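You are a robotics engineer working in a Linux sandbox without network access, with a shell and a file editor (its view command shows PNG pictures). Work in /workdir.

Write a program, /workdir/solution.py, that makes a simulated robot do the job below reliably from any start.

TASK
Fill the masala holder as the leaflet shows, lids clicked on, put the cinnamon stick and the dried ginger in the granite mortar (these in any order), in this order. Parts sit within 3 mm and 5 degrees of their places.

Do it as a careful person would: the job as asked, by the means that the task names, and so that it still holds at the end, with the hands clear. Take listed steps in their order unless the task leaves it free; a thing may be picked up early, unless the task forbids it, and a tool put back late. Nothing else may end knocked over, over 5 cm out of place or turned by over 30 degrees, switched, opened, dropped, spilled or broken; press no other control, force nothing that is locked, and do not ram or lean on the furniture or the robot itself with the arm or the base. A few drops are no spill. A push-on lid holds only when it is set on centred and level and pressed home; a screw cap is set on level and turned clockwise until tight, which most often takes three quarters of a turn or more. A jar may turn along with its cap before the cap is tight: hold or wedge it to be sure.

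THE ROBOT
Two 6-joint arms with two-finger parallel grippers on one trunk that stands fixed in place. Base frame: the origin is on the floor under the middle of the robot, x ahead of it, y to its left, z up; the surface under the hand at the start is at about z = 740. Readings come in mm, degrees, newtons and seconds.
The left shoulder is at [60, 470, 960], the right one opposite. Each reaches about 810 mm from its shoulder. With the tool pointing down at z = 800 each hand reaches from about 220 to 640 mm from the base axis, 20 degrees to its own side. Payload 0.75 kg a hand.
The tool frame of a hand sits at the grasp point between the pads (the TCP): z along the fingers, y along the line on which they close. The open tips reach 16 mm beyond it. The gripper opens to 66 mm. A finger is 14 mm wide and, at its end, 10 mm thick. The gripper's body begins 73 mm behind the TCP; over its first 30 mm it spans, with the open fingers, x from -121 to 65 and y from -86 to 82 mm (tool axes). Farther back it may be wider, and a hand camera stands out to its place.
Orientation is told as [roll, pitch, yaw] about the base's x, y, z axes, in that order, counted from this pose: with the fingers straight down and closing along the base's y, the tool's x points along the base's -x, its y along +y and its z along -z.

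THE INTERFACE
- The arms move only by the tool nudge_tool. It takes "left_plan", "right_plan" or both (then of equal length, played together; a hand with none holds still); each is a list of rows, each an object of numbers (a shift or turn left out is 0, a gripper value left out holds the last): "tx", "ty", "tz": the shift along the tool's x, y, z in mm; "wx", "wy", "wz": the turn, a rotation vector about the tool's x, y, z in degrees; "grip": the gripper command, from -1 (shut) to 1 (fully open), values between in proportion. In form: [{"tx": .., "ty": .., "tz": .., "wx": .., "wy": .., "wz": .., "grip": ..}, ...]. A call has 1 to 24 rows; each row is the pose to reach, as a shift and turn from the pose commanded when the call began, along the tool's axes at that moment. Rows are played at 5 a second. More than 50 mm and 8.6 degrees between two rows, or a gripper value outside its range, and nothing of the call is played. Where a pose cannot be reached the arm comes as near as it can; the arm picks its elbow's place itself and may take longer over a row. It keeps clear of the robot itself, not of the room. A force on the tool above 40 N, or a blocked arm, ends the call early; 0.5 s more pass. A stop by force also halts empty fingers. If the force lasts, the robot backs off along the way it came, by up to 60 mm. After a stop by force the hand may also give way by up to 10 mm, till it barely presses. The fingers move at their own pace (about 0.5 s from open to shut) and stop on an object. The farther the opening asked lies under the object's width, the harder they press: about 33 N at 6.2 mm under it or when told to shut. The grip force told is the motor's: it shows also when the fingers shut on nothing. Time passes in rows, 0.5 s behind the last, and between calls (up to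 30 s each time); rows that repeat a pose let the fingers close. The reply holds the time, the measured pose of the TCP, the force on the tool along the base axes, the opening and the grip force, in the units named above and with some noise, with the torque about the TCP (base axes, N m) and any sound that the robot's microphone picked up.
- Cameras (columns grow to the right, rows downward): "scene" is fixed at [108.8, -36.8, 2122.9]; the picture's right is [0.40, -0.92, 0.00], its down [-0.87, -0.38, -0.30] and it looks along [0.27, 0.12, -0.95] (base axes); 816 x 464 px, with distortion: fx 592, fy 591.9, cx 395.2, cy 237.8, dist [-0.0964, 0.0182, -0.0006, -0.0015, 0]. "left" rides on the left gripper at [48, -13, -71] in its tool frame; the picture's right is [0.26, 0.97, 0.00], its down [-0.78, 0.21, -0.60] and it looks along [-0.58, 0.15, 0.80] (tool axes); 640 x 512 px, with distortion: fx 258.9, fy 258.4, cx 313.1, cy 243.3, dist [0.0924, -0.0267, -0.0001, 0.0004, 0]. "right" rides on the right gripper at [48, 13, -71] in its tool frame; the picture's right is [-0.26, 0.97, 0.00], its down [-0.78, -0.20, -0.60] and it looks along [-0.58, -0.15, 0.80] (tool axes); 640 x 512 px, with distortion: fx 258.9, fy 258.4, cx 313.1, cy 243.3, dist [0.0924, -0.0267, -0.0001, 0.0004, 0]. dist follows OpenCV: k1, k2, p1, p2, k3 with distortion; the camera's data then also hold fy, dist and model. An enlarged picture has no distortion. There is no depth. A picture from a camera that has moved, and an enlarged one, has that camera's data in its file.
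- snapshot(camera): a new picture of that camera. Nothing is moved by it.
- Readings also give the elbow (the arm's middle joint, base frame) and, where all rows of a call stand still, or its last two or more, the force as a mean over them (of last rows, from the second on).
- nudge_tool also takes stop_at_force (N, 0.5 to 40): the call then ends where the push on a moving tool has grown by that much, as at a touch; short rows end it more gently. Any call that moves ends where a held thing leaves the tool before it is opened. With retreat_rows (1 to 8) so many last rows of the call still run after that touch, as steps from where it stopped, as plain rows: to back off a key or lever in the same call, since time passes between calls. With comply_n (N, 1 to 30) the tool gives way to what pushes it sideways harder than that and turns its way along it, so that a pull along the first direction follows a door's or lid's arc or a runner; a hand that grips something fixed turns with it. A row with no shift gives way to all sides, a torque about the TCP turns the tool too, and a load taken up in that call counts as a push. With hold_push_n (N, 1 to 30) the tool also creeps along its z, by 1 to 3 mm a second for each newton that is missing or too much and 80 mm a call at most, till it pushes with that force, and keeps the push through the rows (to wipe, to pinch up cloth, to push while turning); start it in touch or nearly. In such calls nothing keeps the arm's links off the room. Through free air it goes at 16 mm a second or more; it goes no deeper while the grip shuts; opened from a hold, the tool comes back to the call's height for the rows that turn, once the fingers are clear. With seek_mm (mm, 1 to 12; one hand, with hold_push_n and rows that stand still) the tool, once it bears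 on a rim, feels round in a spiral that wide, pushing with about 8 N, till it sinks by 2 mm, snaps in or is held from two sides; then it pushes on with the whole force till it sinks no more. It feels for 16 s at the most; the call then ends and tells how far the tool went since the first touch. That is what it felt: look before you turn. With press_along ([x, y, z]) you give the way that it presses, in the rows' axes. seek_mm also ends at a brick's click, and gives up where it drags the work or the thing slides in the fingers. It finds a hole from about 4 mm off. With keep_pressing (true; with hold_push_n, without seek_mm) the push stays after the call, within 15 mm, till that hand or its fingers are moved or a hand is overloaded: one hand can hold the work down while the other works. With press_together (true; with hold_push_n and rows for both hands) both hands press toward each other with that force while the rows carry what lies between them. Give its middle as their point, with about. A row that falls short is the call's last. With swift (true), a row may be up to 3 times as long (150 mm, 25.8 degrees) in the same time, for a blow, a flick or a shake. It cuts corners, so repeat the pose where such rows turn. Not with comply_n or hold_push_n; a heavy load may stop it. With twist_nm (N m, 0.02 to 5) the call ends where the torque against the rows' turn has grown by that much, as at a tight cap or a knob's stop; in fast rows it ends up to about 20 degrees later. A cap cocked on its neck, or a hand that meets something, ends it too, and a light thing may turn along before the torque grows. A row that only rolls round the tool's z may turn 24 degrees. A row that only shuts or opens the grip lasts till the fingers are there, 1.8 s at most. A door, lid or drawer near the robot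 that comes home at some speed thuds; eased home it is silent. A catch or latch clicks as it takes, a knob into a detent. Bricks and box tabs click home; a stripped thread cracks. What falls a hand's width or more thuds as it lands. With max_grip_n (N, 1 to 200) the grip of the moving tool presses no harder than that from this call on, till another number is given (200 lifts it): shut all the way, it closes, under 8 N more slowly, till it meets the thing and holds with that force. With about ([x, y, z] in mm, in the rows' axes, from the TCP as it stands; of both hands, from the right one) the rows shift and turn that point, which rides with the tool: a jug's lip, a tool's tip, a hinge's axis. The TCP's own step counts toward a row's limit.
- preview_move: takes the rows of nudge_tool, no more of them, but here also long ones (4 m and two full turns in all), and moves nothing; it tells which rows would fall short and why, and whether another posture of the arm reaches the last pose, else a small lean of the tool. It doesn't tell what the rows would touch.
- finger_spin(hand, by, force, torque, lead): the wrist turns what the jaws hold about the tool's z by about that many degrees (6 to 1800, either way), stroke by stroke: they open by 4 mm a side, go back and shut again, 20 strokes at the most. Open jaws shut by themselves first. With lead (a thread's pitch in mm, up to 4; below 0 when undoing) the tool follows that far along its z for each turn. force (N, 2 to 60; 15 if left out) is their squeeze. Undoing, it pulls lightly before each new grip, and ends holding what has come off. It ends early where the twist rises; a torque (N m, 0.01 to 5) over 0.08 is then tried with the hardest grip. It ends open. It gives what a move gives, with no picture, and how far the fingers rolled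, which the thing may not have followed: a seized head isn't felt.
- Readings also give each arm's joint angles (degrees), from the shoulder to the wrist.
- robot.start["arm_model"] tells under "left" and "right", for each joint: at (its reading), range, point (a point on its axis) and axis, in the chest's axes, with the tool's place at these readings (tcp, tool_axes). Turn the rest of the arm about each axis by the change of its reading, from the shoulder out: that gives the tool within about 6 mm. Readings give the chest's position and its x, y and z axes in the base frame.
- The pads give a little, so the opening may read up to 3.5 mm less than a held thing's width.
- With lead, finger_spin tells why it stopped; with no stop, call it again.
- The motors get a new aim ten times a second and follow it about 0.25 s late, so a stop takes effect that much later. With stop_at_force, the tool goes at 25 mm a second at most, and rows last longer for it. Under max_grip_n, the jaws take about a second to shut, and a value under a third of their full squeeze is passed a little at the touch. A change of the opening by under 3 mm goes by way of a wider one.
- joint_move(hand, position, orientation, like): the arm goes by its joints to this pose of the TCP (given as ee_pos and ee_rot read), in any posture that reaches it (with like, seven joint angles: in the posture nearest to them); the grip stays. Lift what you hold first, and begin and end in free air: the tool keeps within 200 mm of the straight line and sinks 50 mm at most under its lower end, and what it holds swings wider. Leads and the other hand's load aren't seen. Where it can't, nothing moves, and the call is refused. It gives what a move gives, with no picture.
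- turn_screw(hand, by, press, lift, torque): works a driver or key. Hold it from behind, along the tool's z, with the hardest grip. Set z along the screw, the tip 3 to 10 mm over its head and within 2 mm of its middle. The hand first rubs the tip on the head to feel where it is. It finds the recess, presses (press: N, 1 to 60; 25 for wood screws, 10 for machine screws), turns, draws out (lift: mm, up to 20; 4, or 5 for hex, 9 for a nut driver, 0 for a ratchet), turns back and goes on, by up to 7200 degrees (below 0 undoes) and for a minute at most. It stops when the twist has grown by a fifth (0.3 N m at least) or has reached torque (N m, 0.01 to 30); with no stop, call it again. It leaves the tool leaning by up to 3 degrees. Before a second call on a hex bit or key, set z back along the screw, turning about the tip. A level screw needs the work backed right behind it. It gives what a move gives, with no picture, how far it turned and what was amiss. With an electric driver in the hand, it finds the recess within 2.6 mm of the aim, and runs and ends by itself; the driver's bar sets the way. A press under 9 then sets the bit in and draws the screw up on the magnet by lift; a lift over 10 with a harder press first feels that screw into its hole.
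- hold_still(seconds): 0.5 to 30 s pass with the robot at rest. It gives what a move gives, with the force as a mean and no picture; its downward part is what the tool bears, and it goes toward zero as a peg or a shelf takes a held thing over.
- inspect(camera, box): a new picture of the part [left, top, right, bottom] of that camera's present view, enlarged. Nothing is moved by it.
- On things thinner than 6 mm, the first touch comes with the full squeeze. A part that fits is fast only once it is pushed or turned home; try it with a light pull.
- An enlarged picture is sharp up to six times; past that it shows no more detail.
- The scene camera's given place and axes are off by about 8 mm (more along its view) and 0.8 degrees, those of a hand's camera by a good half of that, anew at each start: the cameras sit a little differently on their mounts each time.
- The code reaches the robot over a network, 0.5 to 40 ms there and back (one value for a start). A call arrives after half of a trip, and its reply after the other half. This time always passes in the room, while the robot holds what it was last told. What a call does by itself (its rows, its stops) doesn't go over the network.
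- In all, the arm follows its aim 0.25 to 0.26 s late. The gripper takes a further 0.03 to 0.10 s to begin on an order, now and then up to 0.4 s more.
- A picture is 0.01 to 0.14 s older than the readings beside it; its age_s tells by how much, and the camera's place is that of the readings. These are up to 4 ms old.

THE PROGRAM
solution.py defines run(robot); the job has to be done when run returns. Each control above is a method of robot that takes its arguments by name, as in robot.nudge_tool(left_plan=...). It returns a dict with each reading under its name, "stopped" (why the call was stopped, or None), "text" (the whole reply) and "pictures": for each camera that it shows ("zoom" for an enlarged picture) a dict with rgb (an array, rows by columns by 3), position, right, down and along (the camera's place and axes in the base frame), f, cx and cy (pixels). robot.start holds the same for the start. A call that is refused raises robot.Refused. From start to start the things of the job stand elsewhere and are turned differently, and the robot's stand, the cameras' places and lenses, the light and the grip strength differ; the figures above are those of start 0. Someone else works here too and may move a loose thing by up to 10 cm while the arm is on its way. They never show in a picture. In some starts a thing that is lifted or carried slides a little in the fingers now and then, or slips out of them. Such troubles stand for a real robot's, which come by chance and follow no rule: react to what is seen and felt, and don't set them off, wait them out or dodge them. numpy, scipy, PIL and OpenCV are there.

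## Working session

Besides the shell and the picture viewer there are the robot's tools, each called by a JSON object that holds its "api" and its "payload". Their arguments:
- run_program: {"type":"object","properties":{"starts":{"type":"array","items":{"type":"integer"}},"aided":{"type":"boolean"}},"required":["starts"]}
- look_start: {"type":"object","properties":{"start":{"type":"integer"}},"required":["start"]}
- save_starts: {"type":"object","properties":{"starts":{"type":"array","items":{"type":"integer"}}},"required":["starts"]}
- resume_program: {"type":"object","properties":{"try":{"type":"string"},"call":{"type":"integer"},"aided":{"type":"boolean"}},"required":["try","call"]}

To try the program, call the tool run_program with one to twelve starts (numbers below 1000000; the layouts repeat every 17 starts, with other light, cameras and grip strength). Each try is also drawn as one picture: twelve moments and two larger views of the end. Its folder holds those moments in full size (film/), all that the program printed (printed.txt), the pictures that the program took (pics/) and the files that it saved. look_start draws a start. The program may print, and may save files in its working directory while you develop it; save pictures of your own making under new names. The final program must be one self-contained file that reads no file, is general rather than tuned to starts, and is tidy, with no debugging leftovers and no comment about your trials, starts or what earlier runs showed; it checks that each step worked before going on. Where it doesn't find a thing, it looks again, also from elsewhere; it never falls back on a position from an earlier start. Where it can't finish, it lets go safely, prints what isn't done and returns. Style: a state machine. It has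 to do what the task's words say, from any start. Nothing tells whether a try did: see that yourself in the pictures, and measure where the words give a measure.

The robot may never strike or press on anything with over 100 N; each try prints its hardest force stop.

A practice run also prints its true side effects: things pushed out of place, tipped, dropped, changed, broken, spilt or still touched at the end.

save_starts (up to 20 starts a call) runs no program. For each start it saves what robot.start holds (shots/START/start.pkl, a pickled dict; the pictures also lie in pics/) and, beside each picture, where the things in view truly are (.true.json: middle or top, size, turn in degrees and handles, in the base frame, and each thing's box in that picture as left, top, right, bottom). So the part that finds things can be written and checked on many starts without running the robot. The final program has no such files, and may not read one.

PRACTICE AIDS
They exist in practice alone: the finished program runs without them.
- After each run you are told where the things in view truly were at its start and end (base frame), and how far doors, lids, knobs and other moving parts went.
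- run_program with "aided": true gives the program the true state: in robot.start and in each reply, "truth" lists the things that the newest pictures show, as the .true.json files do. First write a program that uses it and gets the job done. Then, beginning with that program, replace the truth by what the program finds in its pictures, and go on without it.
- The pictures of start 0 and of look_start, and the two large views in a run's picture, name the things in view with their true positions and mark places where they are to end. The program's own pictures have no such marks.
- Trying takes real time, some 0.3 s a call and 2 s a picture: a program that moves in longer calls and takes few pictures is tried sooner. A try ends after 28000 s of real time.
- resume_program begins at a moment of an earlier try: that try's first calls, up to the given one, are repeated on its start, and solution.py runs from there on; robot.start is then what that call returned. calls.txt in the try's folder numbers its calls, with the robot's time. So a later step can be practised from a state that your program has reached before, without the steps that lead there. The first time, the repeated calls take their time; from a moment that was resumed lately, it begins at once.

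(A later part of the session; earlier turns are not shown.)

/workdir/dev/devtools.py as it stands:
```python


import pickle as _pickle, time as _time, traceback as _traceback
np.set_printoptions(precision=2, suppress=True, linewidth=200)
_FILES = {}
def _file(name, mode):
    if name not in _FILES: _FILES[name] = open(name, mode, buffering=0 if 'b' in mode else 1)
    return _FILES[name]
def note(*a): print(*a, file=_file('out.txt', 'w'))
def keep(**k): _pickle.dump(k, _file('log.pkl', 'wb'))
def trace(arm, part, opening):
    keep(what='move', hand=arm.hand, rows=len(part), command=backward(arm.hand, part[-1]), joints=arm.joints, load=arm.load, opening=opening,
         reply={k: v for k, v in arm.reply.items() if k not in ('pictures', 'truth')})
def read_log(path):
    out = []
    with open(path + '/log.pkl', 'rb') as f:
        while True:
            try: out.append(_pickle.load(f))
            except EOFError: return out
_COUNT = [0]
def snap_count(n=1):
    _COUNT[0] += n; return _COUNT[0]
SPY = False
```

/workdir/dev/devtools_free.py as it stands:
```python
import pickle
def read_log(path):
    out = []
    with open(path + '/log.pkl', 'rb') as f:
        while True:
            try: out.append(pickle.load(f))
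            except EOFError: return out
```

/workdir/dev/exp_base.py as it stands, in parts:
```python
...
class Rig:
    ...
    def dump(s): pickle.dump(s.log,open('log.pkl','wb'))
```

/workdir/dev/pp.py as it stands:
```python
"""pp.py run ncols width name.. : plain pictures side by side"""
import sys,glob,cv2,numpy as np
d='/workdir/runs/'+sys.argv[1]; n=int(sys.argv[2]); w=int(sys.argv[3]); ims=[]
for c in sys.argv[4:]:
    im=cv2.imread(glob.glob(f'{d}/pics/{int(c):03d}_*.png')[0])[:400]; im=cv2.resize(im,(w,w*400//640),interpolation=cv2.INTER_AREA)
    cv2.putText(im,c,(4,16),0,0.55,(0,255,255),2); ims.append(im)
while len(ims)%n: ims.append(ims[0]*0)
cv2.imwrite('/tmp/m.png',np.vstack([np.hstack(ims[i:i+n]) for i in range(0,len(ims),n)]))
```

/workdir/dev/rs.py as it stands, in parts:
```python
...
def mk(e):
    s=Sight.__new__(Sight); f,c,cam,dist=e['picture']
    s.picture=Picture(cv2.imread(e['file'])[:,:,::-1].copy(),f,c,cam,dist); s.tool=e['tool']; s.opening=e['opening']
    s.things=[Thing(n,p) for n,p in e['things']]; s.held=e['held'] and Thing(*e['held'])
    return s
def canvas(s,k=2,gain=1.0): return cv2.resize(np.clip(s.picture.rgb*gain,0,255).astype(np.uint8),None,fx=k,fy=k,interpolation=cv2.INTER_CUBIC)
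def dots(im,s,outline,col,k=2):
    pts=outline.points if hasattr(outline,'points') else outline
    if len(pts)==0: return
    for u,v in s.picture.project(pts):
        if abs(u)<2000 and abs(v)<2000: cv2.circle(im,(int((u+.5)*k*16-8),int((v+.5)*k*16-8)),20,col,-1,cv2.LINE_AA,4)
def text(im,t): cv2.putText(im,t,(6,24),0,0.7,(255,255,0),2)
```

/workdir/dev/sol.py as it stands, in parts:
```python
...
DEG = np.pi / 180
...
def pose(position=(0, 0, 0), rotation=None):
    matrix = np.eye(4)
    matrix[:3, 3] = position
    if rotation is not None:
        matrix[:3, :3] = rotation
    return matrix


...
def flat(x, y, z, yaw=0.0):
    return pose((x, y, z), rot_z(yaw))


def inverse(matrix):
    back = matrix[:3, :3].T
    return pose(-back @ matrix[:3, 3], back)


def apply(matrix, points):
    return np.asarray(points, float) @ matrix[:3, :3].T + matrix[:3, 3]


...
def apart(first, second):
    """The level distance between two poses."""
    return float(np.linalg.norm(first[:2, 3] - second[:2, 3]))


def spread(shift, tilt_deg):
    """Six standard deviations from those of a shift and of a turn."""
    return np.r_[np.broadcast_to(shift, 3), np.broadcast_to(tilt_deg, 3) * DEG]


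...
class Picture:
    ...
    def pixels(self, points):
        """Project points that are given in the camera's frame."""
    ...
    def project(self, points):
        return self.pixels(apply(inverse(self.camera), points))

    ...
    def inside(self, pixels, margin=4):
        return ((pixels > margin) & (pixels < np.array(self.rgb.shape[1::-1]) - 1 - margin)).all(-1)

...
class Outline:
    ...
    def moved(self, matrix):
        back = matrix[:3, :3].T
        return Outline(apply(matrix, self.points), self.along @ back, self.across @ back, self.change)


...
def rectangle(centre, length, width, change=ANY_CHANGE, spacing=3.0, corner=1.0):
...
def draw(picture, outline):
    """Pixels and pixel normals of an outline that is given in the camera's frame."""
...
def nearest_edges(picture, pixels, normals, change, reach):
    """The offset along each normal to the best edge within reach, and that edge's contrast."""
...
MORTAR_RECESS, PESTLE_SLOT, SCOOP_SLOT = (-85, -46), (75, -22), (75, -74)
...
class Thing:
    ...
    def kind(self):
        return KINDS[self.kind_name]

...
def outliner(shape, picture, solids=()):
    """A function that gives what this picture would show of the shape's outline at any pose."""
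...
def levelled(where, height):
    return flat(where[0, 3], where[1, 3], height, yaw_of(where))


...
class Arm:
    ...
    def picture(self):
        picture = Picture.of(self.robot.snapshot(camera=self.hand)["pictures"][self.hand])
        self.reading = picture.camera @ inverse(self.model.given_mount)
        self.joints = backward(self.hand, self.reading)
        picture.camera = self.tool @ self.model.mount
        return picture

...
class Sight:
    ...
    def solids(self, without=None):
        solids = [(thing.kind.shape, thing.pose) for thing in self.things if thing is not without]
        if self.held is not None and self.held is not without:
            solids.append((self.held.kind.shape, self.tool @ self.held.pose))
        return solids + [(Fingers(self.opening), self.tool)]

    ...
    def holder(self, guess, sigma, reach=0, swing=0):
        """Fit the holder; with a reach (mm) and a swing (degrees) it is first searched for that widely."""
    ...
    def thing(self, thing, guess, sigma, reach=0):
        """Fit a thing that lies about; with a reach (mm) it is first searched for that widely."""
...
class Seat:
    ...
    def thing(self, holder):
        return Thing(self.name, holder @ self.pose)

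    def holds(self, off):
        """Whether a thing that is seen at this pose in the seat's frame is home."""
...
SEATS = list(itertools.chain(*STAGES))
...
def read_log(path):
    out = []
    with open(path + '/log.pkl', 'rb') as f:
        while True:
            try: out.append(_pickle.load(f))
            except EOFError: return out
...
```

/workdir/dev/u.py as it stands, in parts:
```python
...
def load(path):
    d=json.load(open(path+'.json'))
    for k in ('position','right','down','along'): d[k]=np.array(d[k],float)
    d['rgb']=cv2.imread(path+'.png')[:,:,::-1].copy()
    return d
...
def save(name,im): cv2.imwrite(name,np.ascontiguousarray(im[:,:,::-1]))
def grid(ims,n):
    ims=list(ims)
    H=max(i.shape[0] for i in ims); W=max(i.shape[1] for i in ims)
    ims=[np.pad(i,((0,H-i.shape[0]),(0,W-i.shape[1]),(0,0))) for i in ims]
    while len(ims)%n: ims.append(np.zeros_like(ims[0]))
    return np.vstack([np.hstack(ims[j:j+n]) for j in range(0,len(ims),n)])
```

View /tmp/m.png

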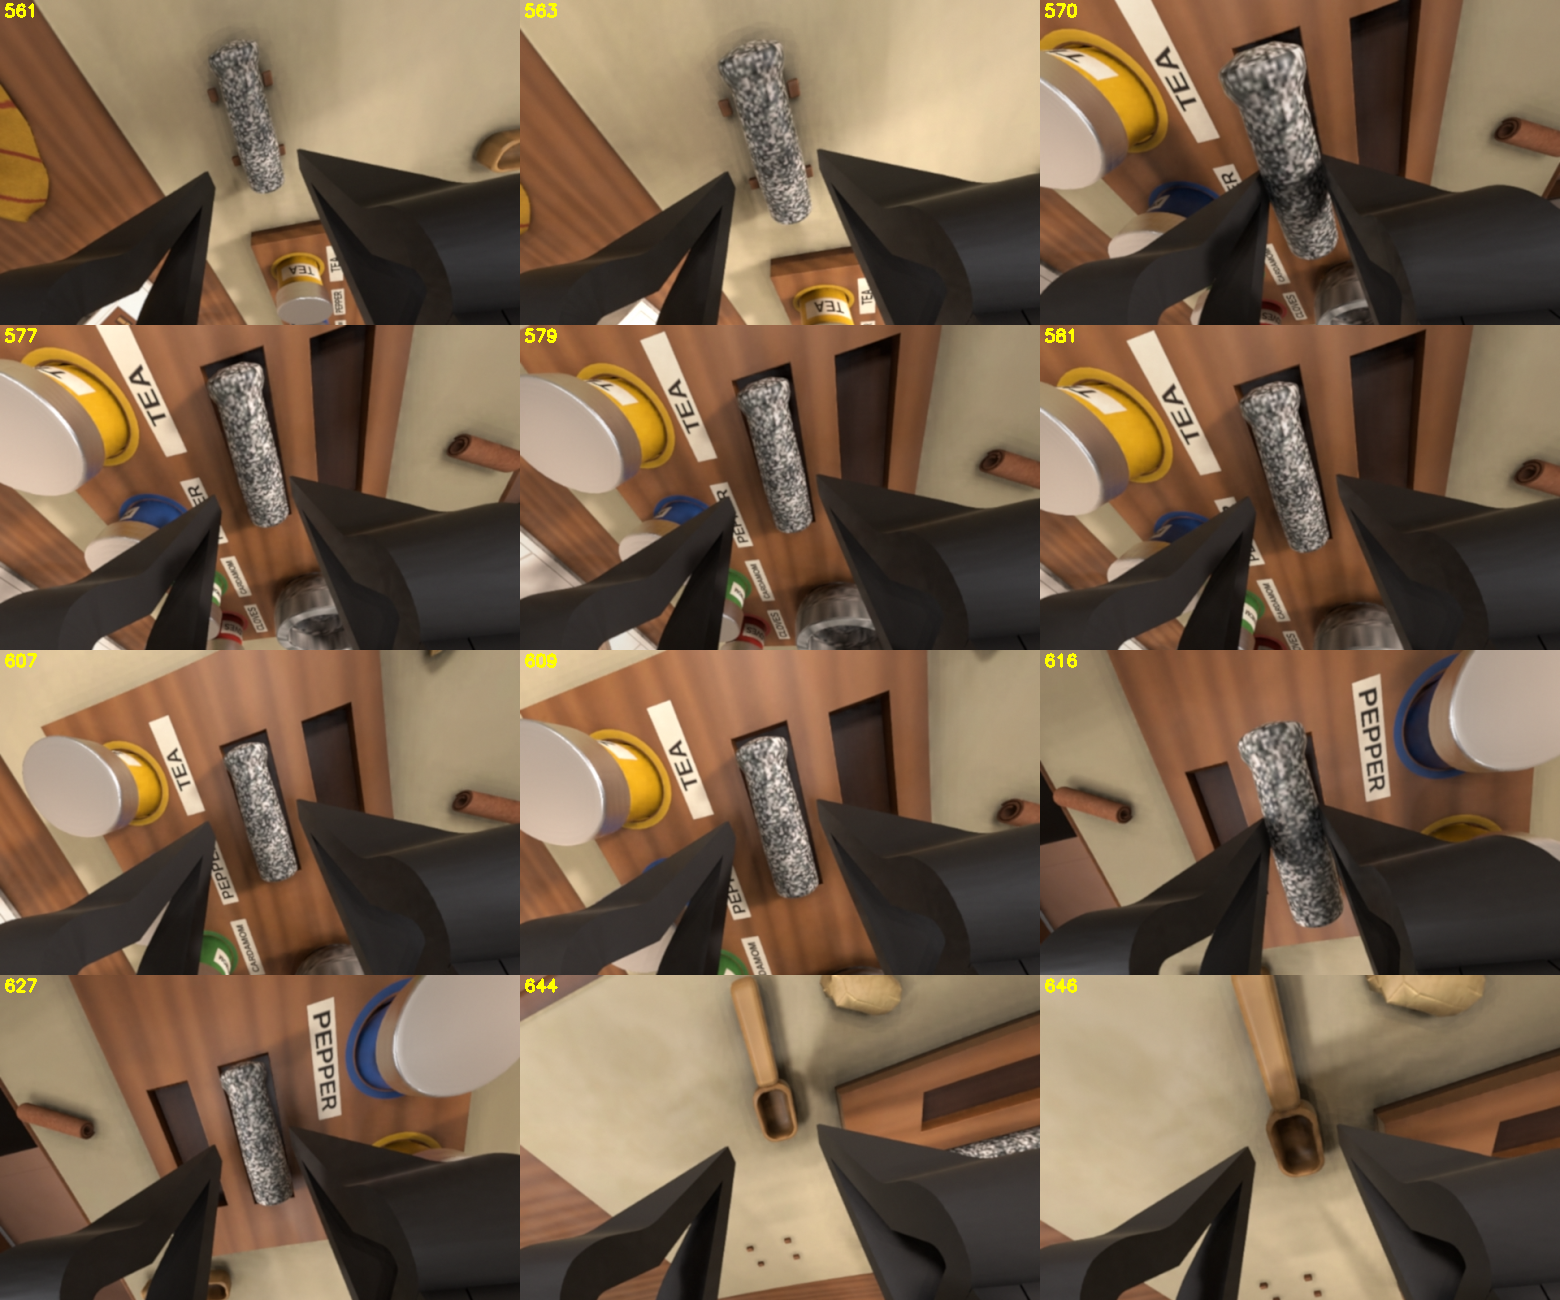

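```bash
cd /workdir; cat dev/rs.py; python dev/build.py dev; cat dev/build.py; ls -d runs/0[23]*/ | awk -F'[/_]' '{print $2}' | uniq -c | tr '\n' ' '; for d in runs/0[23]*/; do [ -d $d/pics ] && [ -f $d/log.pkl ] && echo $d; done | wc -l
```

```text
"""replay sights of a run"""
import build
from sol import *
from u import *
import glob,os,pickle
from devtools_free import read_log
class FA: pass
def sights(d):
    files=sorted(glob.glob(d+'/pics/*.png'),key=lambda f:int(os.path.basename(f).split('_')[0]))
    files=[f for f in files if not os.path.basename(f).startswith('000')]
    out=[]
    for e in read_log(d):
        if e['what']=='sight':
            e['file']=files[e['number']-1]; e['call']=int(os.path.basename(e['file']).split('_')[0]); out.append(e)
    return out
def mk(e):
    s=Sight.__new__(Sight); f,c,cam,dist=e['picture']
    s.picture=Picture(cv2.imread(e['file'])[:,:,::-1].copy(),f,c,cam,dist); s.tool=e['tool']; s.opening=e['opening']
    s.things=[Thing(n,p) for n,p in e['things']]; s.held=e['held'] and Thing(*e['held'])
    return s
def canvas(s,k=2,gain=1.0): return cv2.resize(np.clip(s.picture.rgb*gain,0,255).astype(np.uint8),None,fx=k,fy=k,interpolation=cv2.INTER_CUBIC)
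def dots(im,s,outline,col,k=2):
    pts=outline.points if hasattr(outline,'points') else outline
    if len(pts)==0: return
    for u,v in s.picture.project(pts):
        if abs(u)<2000 and abs(v)<2000: cv2.circle(im,(int((u+.5)*k*16-8),int((v+.5)*k*16-8)),20,col,-1,cv2.LINE_AA,4)
def text(im,t): cv2.putText(im,t,(6,24),0,0.7,(255,255,0),2)
2602 lines
"""build.py [extra.py] -> dev/sol.py (with dev lines); with an argument also writes solution.py; 'final' strips the dev lines"""
import glob,sys,os
src=''.join(open(f).read() for f in sorted(glob.glob('/workdir/src/*.py')))
dev=open('/workdir/dev/devtools.py').read()
tmp='/workdir/dev/sol.%d'%os.getpid()
with open(tmp,'w') as f: f.write(src+dev)
os.replace(tmp,'/workdir/dev/sol.py')
if __name__=='__main__':
    if sys.argv[1]=='final':
        out=''.join(l for l in src.splitlines(True) if not l.rstrip().endswith('#DEV'))
    elif sys.argv[1]=='dev': out=src+dev
    else: out=src+dev+open(sys.argv[1]).read()
    compile(out,'solution.py','exec'); open('/workdir/solution.py','w').write(out); print(len(out.splitlines()),'lines')
      8 021       8 025       4 026       8 027       8 028       8 029       8 030      10 031       6 032      10 033      12 034      12 035      12 036 94
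```

```bash
cd /workdir; ls runs/036_start1116/pics | grep -v zoom | grep right.png | tail -42 | tr '\n' ' '; awk '$4=="joint_move"' runs/036_start1116/calls.txt; awk '$4=="snapshot"{printf "%s@%s ",$1,$2}' runs/036_start1116/calls.txt | tail -c 700
```

```text
126_right.png 128_right.png 135_right.png 139_right.png 162_right.png 164_right.png 171_right.png 307_right.png 309_right.png 316_right.png 329_right.png 389_right.png 391_right.png 398_right.png 400_right.png 420_right.png 506_right.png 508_right.png 514_right.png 531_right.png 587_right.png 589_right.png 596_right.png 609_right.png 626_right.png 628_right.png 635_right.png 644_right.png 646_right.png 648_right.png 672_right.png 674_right.png 700_right.png 702_right.png 708_right.png 723_right.png 741_right.png 743_right.png 768_right.png 770_right.png 776_right.png 787_right.png 1 1.5 s joint_move
4 8.2 s joint_move
640 953.2 s joint_move
707 1028.3 s joint_move
0@311.3 146@324.9 167@351.7 169@353.0 175@369.8 188@383.8 206@404.8 208@406.2 215@424.8 228@440.4 246@464.1 248@465.4 255@481.0 275@503.1 277@504.5 283@519.1 296@533.4 313@551.2 315@552.6 321@567.0 337@583.8 354@603.3 356@605.4 362@621.5 364@624.6 384@644.0 401@660.3 403@662.2 409@674.7 420@686.5 437@705.7 439@707.6 447@723.9 467@744.9 469@746.8 475@758.4 491@775.4 507@790.1 509@792.1 516@808.6 530@823.1 546@839.1 548@840.5 554@855.9 567@870.3 584@884.5 586@886.3 592@897.8 601@907.9 603@912.3 605@915.2 629@939.5 631@942.4 656@965.9 658@968.0 664@975.1 679@990.1 696@1011.1 698@1013.1 723@1042.3 725@1044.2 730@1054.2 741@1066.7 757@1080.6 759@1082.6 766@1096.3 786@1114.4 788@1116.4 795@1130.7 
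```

```bash
cd /workdir; ./py dev/pp.py 036_start1116 4 400 626 628 635 644 646 648 672 674 700 702 708 723 741 743 768 770
```

```text
(no output)
```

View /tmp/m.png

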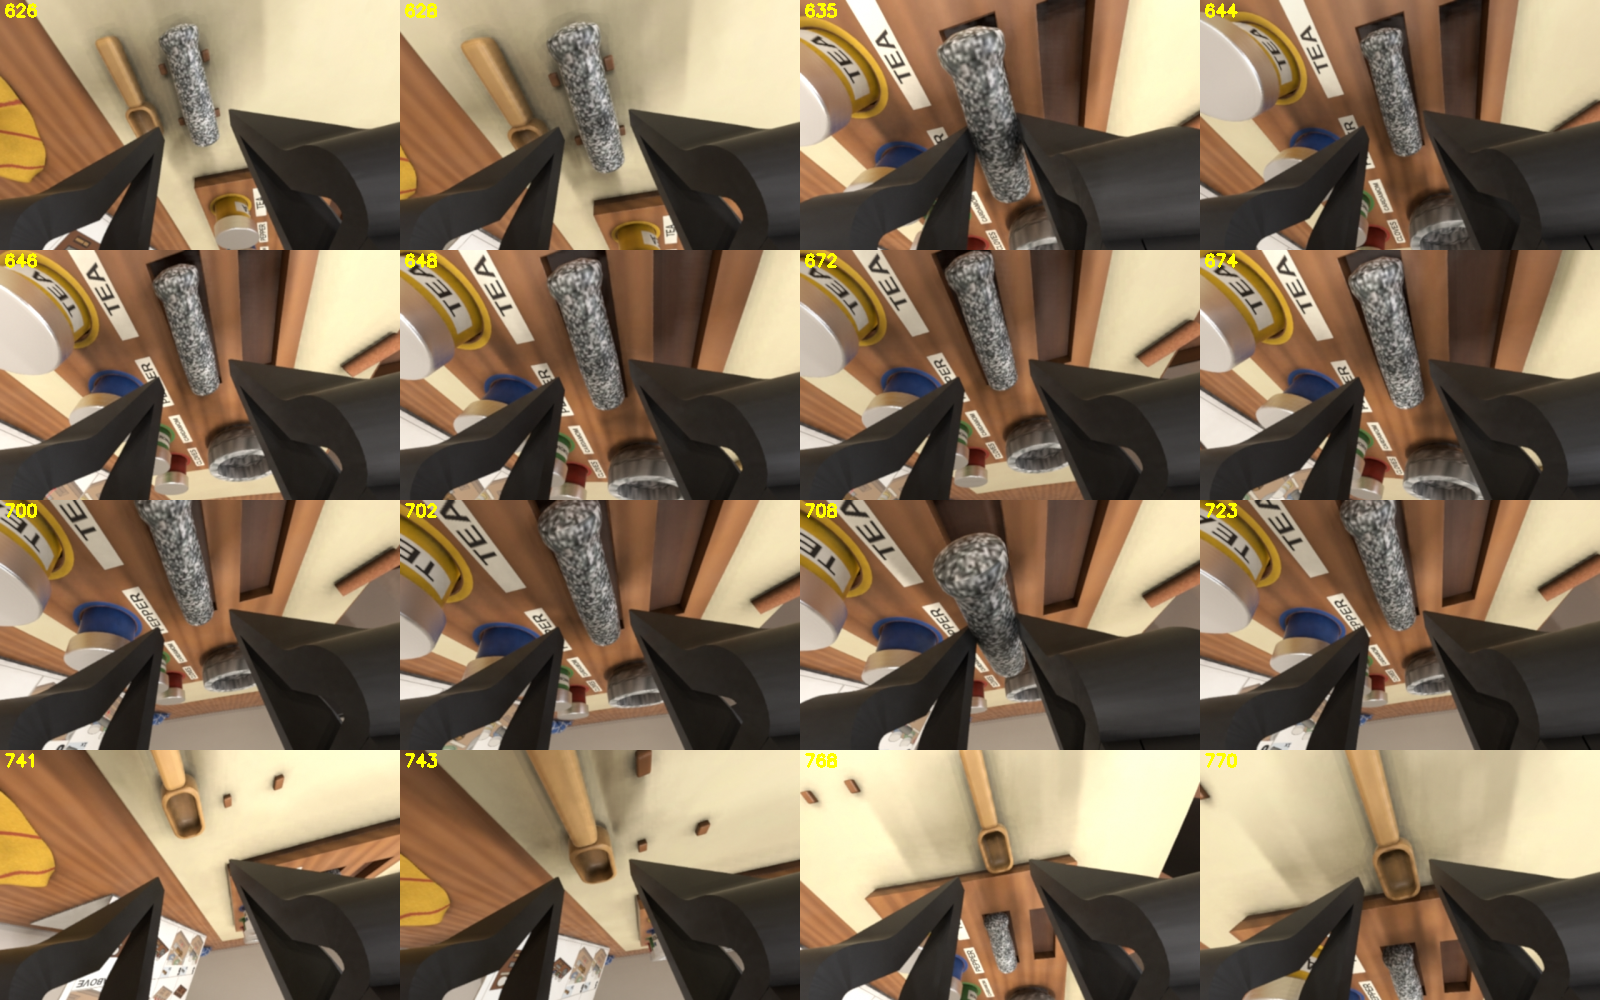

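```bash
cd /workdir; cat > dev/ps_data.py <<'E'
"""collect pestle sights -> /tmp/ps.pkl"""
from rs import *
import sol
out=[]
for d in sorted(glob.glob('/workdir/runs/0[23]*_start*')):
    if not os.path.exists(d+'/log.pkl'): continue
    files=sorted(glob.glob(d+'/pics/*.png'),key=lambda f:int(os.path.basename(f).split('_')[0]))
    files=[f for f in files if not os.path.basename(f).startswith('000')]
    state=None; S=[]
    for e in read_log(d):
        if e['what']=='state': state=e['name']
        if e['what']=='sight' and e['number']<=len(files):
            e['file']=files[e['number']-1]; e['state']=state; e['run']=d[-13:].lstrip('/s'); e['call']=int(os.path.basename(e['file']).split('_')[0]); S.append(e)
    for i,e in enumerate(S):
        if 'zoom' in e['file']: continue
        if e['held'] and e['held'][0]=='pestle': out.append(e)
        elif e['state'] in('approach','grasp','check') and e['things']:
            n,p=min(e['things'],key=lambda t:apart(t[1],e['tool']))
            if n=='pestle' and (e['state']!='check' or S[i-1]['held'] and S[i-1]['held'][0]=='pestle'): out.append(e)
pickle.dump(out,open('/tmp/ps.pkl','wb'))
import collections; print(collections.Counter(e['state'] for e in out))
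E
./py dev/ps_data.py
cat > dev/ps_check.py <<'E'
from rs import *
import sol; sol.note=lambda *a:None
E=[e for e in pickle.load(open('/tmp/ps.pkl','rb')) if e['state']=='check']
seat=[s for s in SEATS if s.name=='pestle'][0]; ms=[s for s in SEATS if s.name=='mortar'][0]
R=[]
for e in E:
    s=mk(e); t=[t for t in s.things if t.name=='pestle'][0]
    m=[t for t in s.things if t.name=='mortar']
    if not m: continue
    h=s.holder(m[0].pose@inverse(ms.pose),spread((6,6,2),(0.25,0.25,2)),12,2); h=s.holder(h.pose,spread((3,3,2),(0.25,0.25,1)),6,2)
    end=h.pose@seat.pose
    free=s.thing(t,end,spread(4,4),3); off=inverse(end)@free.pose
    con=s.thing(t,end,spread((2,1.2,0.5),(0.3,0.3,1)),3); o2=inverse(end)@con.pose
    flip=s.thing(t,end@flat(0,0,0,np.pi),spread((2,1.2,0.5),(0.3,0.3,1)),3)
    R.append((e,h.pose,free,con,flip))
    print('%s %d h%.2f free %.2f/%.2f [%.1f %.1f %.1f p%.1f] con %.2f/%.2f [%.1f %.1f] flip %.2f/%.2f'%(e['run'],e['call'],h.support,free.support,free.strength,*off[:3,3],np.arcsin(off[2,0])/DEG,con.support,con.strength,*o2[:2,3],flip.support,flip.strength),'' if seat.holds(off) else 'AMISS')
pickle.dump(R,open('/tmp/ps_check.pkl','wb'))
E
./py dev/ps_check.py | sed 's/_start/_/' > /tmp/o.txt; wc -l /tmp/o.txt; grep AMISS /tmp/o.txt; tail -32 /tmp/o.txt
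```

```text
Counter({'aim': 87, 'approach': 84, 'grasp': 84, 'check': 73})
73 /tmp/o.txt
027_29 523 h0.92 free 0.82/0.46 [3.3 -2.9 6.0 p7.6] con 0.67/0.39 [1.5 -0.9] flip 0.55/0.29 AMISS
034_1038 522 h0.89 free 0.78/0.42 [-1.0 -1.9 3.4 p7.0] con 0.64/0.36 [-1.5 -1.9] flip 0.51/0.27 AMISS
035_1055 628 h0.94 free 0.75/0.40 [1.6 -0.8 5.8 p0.2] con 0.56/0.30 [-2.6 0.5] flip 0.50/0.25 AMISS
035_1055 645 h0.92 free 0.76/0.40 [2.7 -1.1 6.4 p8.7] con 0.65/0.34 [-0.7 0.2] flip 0.54/0.27 AMISS
033_1023 501 h0.92 free 0.81/0.44 [0.2 2.1 1.6 p2.8] con 0.83/0.45 [-0.2 1.7] flip 0.39/0.21 
033_1024 549 h0.82 free 0.85/0.50 [4.7 -0.7 3.8 p2.8] con 0.72/0.42 [1.9 -0.2] flip 0.45/0.26 
033_1025 535 h0.92 free 0.88/0.55 [4.1 -1.1 2.0 p1.1] con 0.77/0.50 [1.7 -1.0] flip 0.57/0.33 
033_1026 734 h0.94 free 0.70/0.43 [0.8 -0.5 1.4 p-5.7] con 0.67/0.38 [1.5 -1.6] flip 0.48/0.29 
033_1027 485 h0.92 free 0.83/0.49 [2.9 -2.2 4.4 p2.8] con 0.66/0.40 [0.3 -2.2] flip 0.51/0.29 
033_1028 621 h0.91 free 0.84/0.46 [1.9 0.4 5.1 p1.7] con 0.52/0.29 [-1.3 0.6] flip 0.46/0.24 
033_1031 658 h0.89 free 0.81/0.42 [1.9 1.4 2.9 p0.6] con 0.68/0.36 [0.5 1.6] flip 0.45/0.23 
034_1029 520 h0.91 free 0.76/0.40 [2.9 -0.1 3.8 p4.9] con 0.73/0.38 [1.2 0.2] flip 0.52/0.24 
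034_1030 487 h0.87 free 0.81/0.44 [-4.2 0.5 1.7 p-0.0] con 0.74/0.40 [-2.4 0.2] flip 0.65/0.32 
034_1032 592 h0.94 free 0.83/0.47 [1.1 -1.2 2.8 p2.9] con 0.83/0.46 [0.0 -0.8] flip 0.54/0.27 
034_1034 549 h0.88 free 0.80/0.45 [-0.3 -0.9 2.3 p2.7] con 0.73/0.42 [-1.1 -0.9] flip 0.55/0.30 
034_1035 570 h0.89 free 0.77/0.42 [3.4 -1.8 4.4 p3.2] con 0.63/0.35 [0.8 -1.9] flip 0.49/0.27 
034_1036 545 h0.94 free 0.82/0.49 [3.1 -0.7 4.2 p2.0] con 0.75/0.42 [0.5 -0.5] flip 0.55/0.28 
034_1037 578 h0.89 free 0.92/0.51 [1.2 -2.4 2.9 p3.7] con 0.82/0.46 [0.1 -1.9] flip 0.51/0.28 
034_1038 522 h0.89 free 0.78/0.42 [-1.0 -1.9 3.4 p7.0] con 0.64/0.36 [-1.5 -1.9] flip 0.51/0.27 AMISS
034_1038 545 h0.90 free 0.86/0.51 [0.5 -2.3 3.5 p2.7] con 0.83/0.48 [-1.4 -2.1] flip 0.54/0.29 
034_1040 542 h0.82 free 0.73/0.35 [1.8 1.6 1.1 p0.2] con 0.76/0.36 [1.3 1.7] flip 0.34/0.17 
034_1045 648 h0.95 free 0.79/0.43 [1.6 0.5 4.2 p1.8] con 0.68/0.38 [-0.7 1.2] flip 0.49/0.24 
034_1048 548 h0.93 free 0.88/0.51 [3.6 0.7 2.5 p0.7] con 0.90/0.51 [1.8 0.8] flip 0.57/0.29 
035_1039 500 h0.90 free 0.83/0.47 [1.1 -1.8 2.8 p2.9] con 0.79/0.45 [0.2 -1.5] flip 0.63/0.34 
035_1041 520 h0.92 free 0.65/0.35 [-3.4 -1.0 0.9 p-0.7] con 0.59/0.31 [-2.3 -0.8] flip 0.52/0.25 
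035_1042 512 h0.86 free 0.85/0.44 [2.5 1.9 2.1 p0.1] con 0.77/0.41 [0.8 2.2] flip 0.41/0.22 
035_1043 710 h0.97 free 0.78/0.43 [1.3 0.2 1.0 p0.9] con 0.75/0.41 [1.0 0.0] flip 0.62/0.32 
035_1046 478 h0.89 free 0.86/0.49 [0.6 3.2 1.7 p2.4] con 0.81/0.45 [2.4 0.7] flip 0.33/0.20 
035_1047 505 h0.88 free 0.79/0.40 [-1.2 -1.3 0.7 p-1.3] con 0.80/0.41 [-0.5 -1.5] flip 0.46/0.24 
035_1049 531 h0.94 free 0.82/0.44 [2.6 -0.6 2.6 p-0.1] con 0.80/0.44 [0.1 -0.2] flip 0.50/0.25 
035_1050 483 h0.92 free 0.85/0.45 [-0.3 1.0 1.3 p2.8] con 0.85/0.46 [0.1 2.1] flip 0.45/0.23 
035_1055 628 h0.94 free 0.75/0.40 [1.6 -0.8 5.8 p0.2] con 0.56/0.30 [-2.6 0.5] flip 0.50/0.25 AMISS
035_1055 645 h0.92 free 0.76/0.40 [2.7 -1.1 6.4 p8.7] con 0.65/0.34 [-0.7 0.2] flip 0.54/0.27 AMISS
035_1055 733 h0.89 free 0.68/0.40 [0.0 -1.4 3.4 p2.8] con 0.64/0.34 [-1.9 0.0] flip 0.63/0.33 
035_1057 505 h0.96 free 0.92/0.54 [1.9 -0.3 3.7 p1.4] con 0.76/0.43 [-0.5 -0.2] flip 0.50/0.26 
035_1062 594 h0.89 free 0.73/0.43 [2.9 0.7 3.1 p2.6] con 0.65/0.39 [2.1 1.0] flip 0.51/0.29 
```

```bash
cd /workdir; cat > dev/ps_show.py <<'E'
from rs import *
import sol,sys; sol.note=lambda *a:None
R=pickle.load(open('/tmp/ps_check.pkl','rb')); ims=[]
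for key in sys.argv[1:]:
    e,h,free,con,flip=[r for r in R if '%s:%d'%(r[0]['run'].split('start')[-1],r[0]['call'])==key][0]
    s=mk(e); t=[t for t in s.things if t.name=='pestle'][0]
    k=4; im=canvas(s,k,1.3); o=outliner(t.kind.near,s.picture,s.solids(t))
    dots(im,s,o(con.pose),(0,255,0),k); dots(im,s,o(free.pose),(255,0,0),k); dots(im,s,rectangle((*PESTLE_SLOT,0),101,32.5).moved(h),(0,255,255),k)
    c=(s.picture.project(apply(con.pose,(0,0,14)))*k).astype(int); y=max(c[1]-440,0)
    im=im[y:y+840,c[0]-200:c[0]+200].copy(); text(im,key); ims.append(im)
save('/tmp/m.png',grid(ims,4))
E
./py dev/ps_show.py 1055:628 1055:645 1038:522 1028:621
```

```text
(no output)
```

View /tmp/m.png

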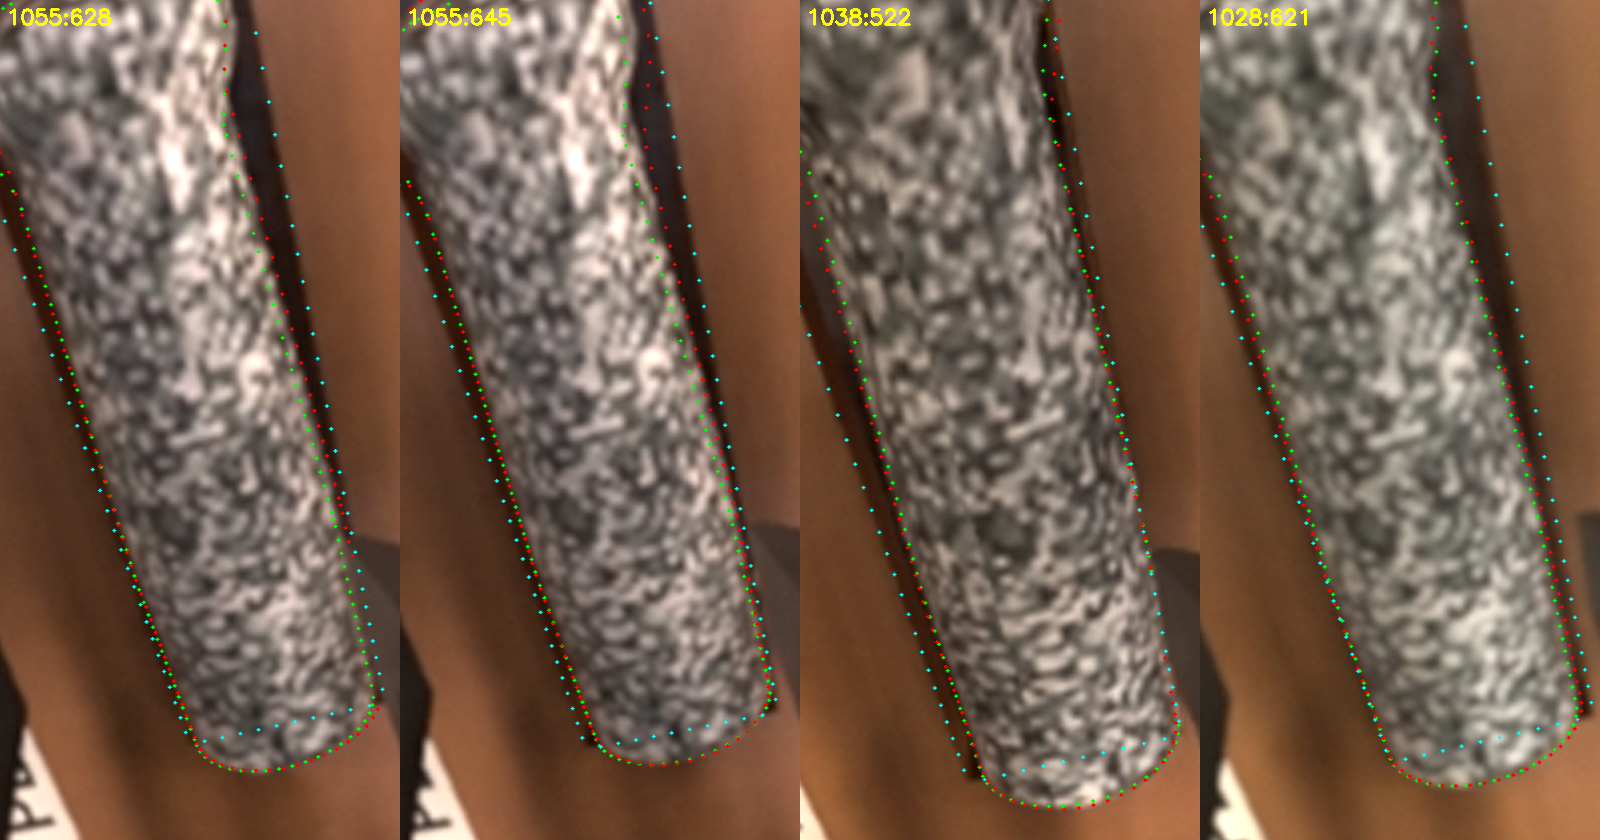

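```bash
cd /workdir; cat > dev/ps_prof.py <<'E'
"""edge offsets (mm, + = thing is larger than the model) along the pestle, pose held to the board / the seat"""
from rs import *
import sol; sol.note=lambda *a:None
E=[e for e in pickle.load(open('/tmp/ps.pkl','rb')) if e['state'] in('grasp',)]
R=pickle.load(open('/tmp/ps_check.pkl','rb'))
def offs(s,t,where):
    o=outliner(t.kind.near,s.picture,s.solids(t))(where); seen=o.moved(inverse(s.picture.camera))
    v=s.picture.inside(s.picture.pixels(seen.points)); seen=seen[v]; o=o[v]
    px,n=draw(s.picture,seen); off,c=nearest_edges(s.picture,px,n,seen.change,4)
    scale=np.abs(((s.picture.pixels(seen.points+0.2*seen.across)-px)*n).sum(1))/0.2
    loc=apply(inverse(where),o.points); a=o.across@where[:3,0]
    return np.c_[loc[:,0],-off/np.maximum(scale,0.3),c,np.abs(a)]
for name,items in (('board',E),('slot',R)):
    A=[]
    for it in items:
        e=it if name=='board' else it[0]
        s=mk(e); t=[t for t in s.things if t.name=='pestle'][0]
        if name=='board':
            if t.pose[2,3]>750: continue
            w=s.thing(t,levelled(t.pose,745.7),spread((4,4,0.01),(0.01,0.01,3)),3).pose
        else: w=it[3].pose
        A.append(offs(s,t,w))
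    A=np.vstack(A); A=A[A[:,2]>0.05]; print(name,len(A))
    for lo,hi in zip([-49,-46,-43.5,-35,-25,-15,-5,5,15,25,30,33,36,39,42,44.5,46],[-46,-43.5,-35,-25,-15,-5,5,15,25,30,33,36,39,42,44.5,46,49]):
        m=(A[:,0]>=lo)&(A[:,0]<hi)
        if m.sum()>10: print('  %5.1f..%5.1f n%4d  %.2f  (%.2f %.2f)'%(lo,hi,m.sum(),np.median(A[m,1]),*np.percentile(A[m,1],[25,75])))
E
./py dev/ps_prof.py &
cat > dev/ps_flip.py <<'E'
from rs import *
import sol; sol.note=lambda *a:None
E=[e for e in pickle.load(open('/tmp/ps.pkl','rb')) if e['state']=='approach']
out=[]
for e in E:
    s=mk(e); t=[t for t in s.things if t.name=='pestle'][0]; on=t.pose[2,3]>750
    sg=spread((5,5,5 if on else 1),(6 if on else .3,6 if on else .3,4))
    a=s.thing(t,t.pose,sg,9); b=s.thing(t,t.pose@flat(0,0,0,np.pi),sg,9)
    out.append((a.strength/max(b.strength,1e-3),e['run'][-9:],e['call'],on,a.support,b.support,apply(inverse(t.pose),s.picture.camera[:3,3])[0]))
out.sort()
for o in out[:16]: print('%.2f %s %d on=%d %.2f %.2f eye x %.0f'%o)
print(np.percentile([o[0] for o in out],[10,50,90]))
E
./py dev/ps_flip.py > /tmp/o2.txt; wait; cat /tmp/o2.txt
```

```text
board 9096
  -49.0..-46.0 n  41  -0.04  (-0.44 0.16)
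  -46.0..-43.5 n1423  -0.26  (-0.82 0.02)
  -43.5..-35.0 n 569  -0.51  (-1.02 -0.12)
  -35.0..-25.0 n 712  -0.31  (-0.80 -0.04)
  -25.0..-15.0 n 756  0.04  (-0.18 0.31)
  -15.0.. -5.0 n 773  0.24  (-0.00 0.42)
   -5.0..  5.0 n 742  0.02  (-0.29 0.27)
    5.0.. 15.0 n 739  0.04  (-0.29 0.28)
   15.0.. 25.0 n 729  -0.14  (-0.54 0.11)
   25.0.. 30.0 n 421  0.15  (-0.13 0.68)
   30.0.. 33.0 n 339  -0.04  (-0.38 0.23)
   33.0.. 36.0 n 107  -0.38  (-0.71 -0.04)
   36.0.. 39.0 n 275  -0.15  (-0.67 0.04)
   39.0.. 42.0 n 242  -0.35  (-0.74 0.07)
   42.0.. 44.5 n 176  -0.35  (-0.67 0.06)
   44.5.. 46.0 n 449  -0.39  (-0.78 -0.01)
   46.0.. 49.0 n 603  -0.08  (-0.37 0.03)
slot 8761
  -49.0..-46.0 n  33  -0.04  (-0.17 0.06)
  -46.0..-43.5 n1420  -0.01  (-0.13 0.14)
  -43.5..-35.0 n 557  0.11  (0.01 0.29)
  -35.0..-25.0 n 717  0.08  (-0.01 0.23)
  -25.0..-15.0 n 724  0.09  (-0.01 0.26)
  -15.0.. -5.0 n 735  0.37  (0.21 0.57)
   -5.0..  5.0 n 713  0.45  (0.27 0.70)
    5.0.. 15.0 n 715  0.44  (0.24 0.67)
   15.0.. 25.0 n 709  0.34  (0.12 0.57)
   25.0.. 30.0 n 401  0.26  (0.07 0.52)
   30.0.. 33.0 n 287  0.08  (-0.20 0.39)
   33.0.. 36.0 n 122  -0.14  (-0.45 0.29)
   36.0.. 39.0 n 283  0.05  (-0.24 0.34)
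   39.0.. 42.0 n 224  0.06  (-0.07 0.39)
   42.0.. 44.5 n 212  -0.04  (-0.36 0.23)
   44.5.. 46.0 n 467  -0.26  (-0.63 -0.00)
   46.0.. 49.0 n 442  -0.06  (-0.60 0.08)
0.75 start1055 672 on=1 0.60 0.76 eye x -59
1.18 start1034 532 on=0 0.60 0.55 eye x 48
1.19 start1049 512 on=0 0.66 0.57 eye x 56
1.20 start1004 612 on=0 0.61 0.54 eye x 42
1.22 start1039 479 on=0 0.58 0.52 eye x 56
1.23 start1017 571 on=0 0.71 0.59 eye x 48
1.25 start1019 431 on=0 0.62 0.51 eye x 54
1.27 start1005 459 on=0 0.67 0.57 eye x 58
1.27 5_start44 454 on=0 0.67 0.54 eye x 47
1.28 8_start33 596 on=0 0.55 0.43 eye x 77
1.31 8_start24 737 on=0 0.73 0.59 eye x 50
1.31 5_start50 448 on=0 0.59 0.47 eye x 57
1.32 start1014 593 on=0 0.67 0.51 eye x 44
1.34 start1012 548 on=1 0.64 0.52 eye x -53
1.34 start1031 639 on=0 0.73 0.58 eye x 43
1.36 8_start31 695 on=0 0.72 0.53 eye x 46
[1.28 1.5  1.87]
```

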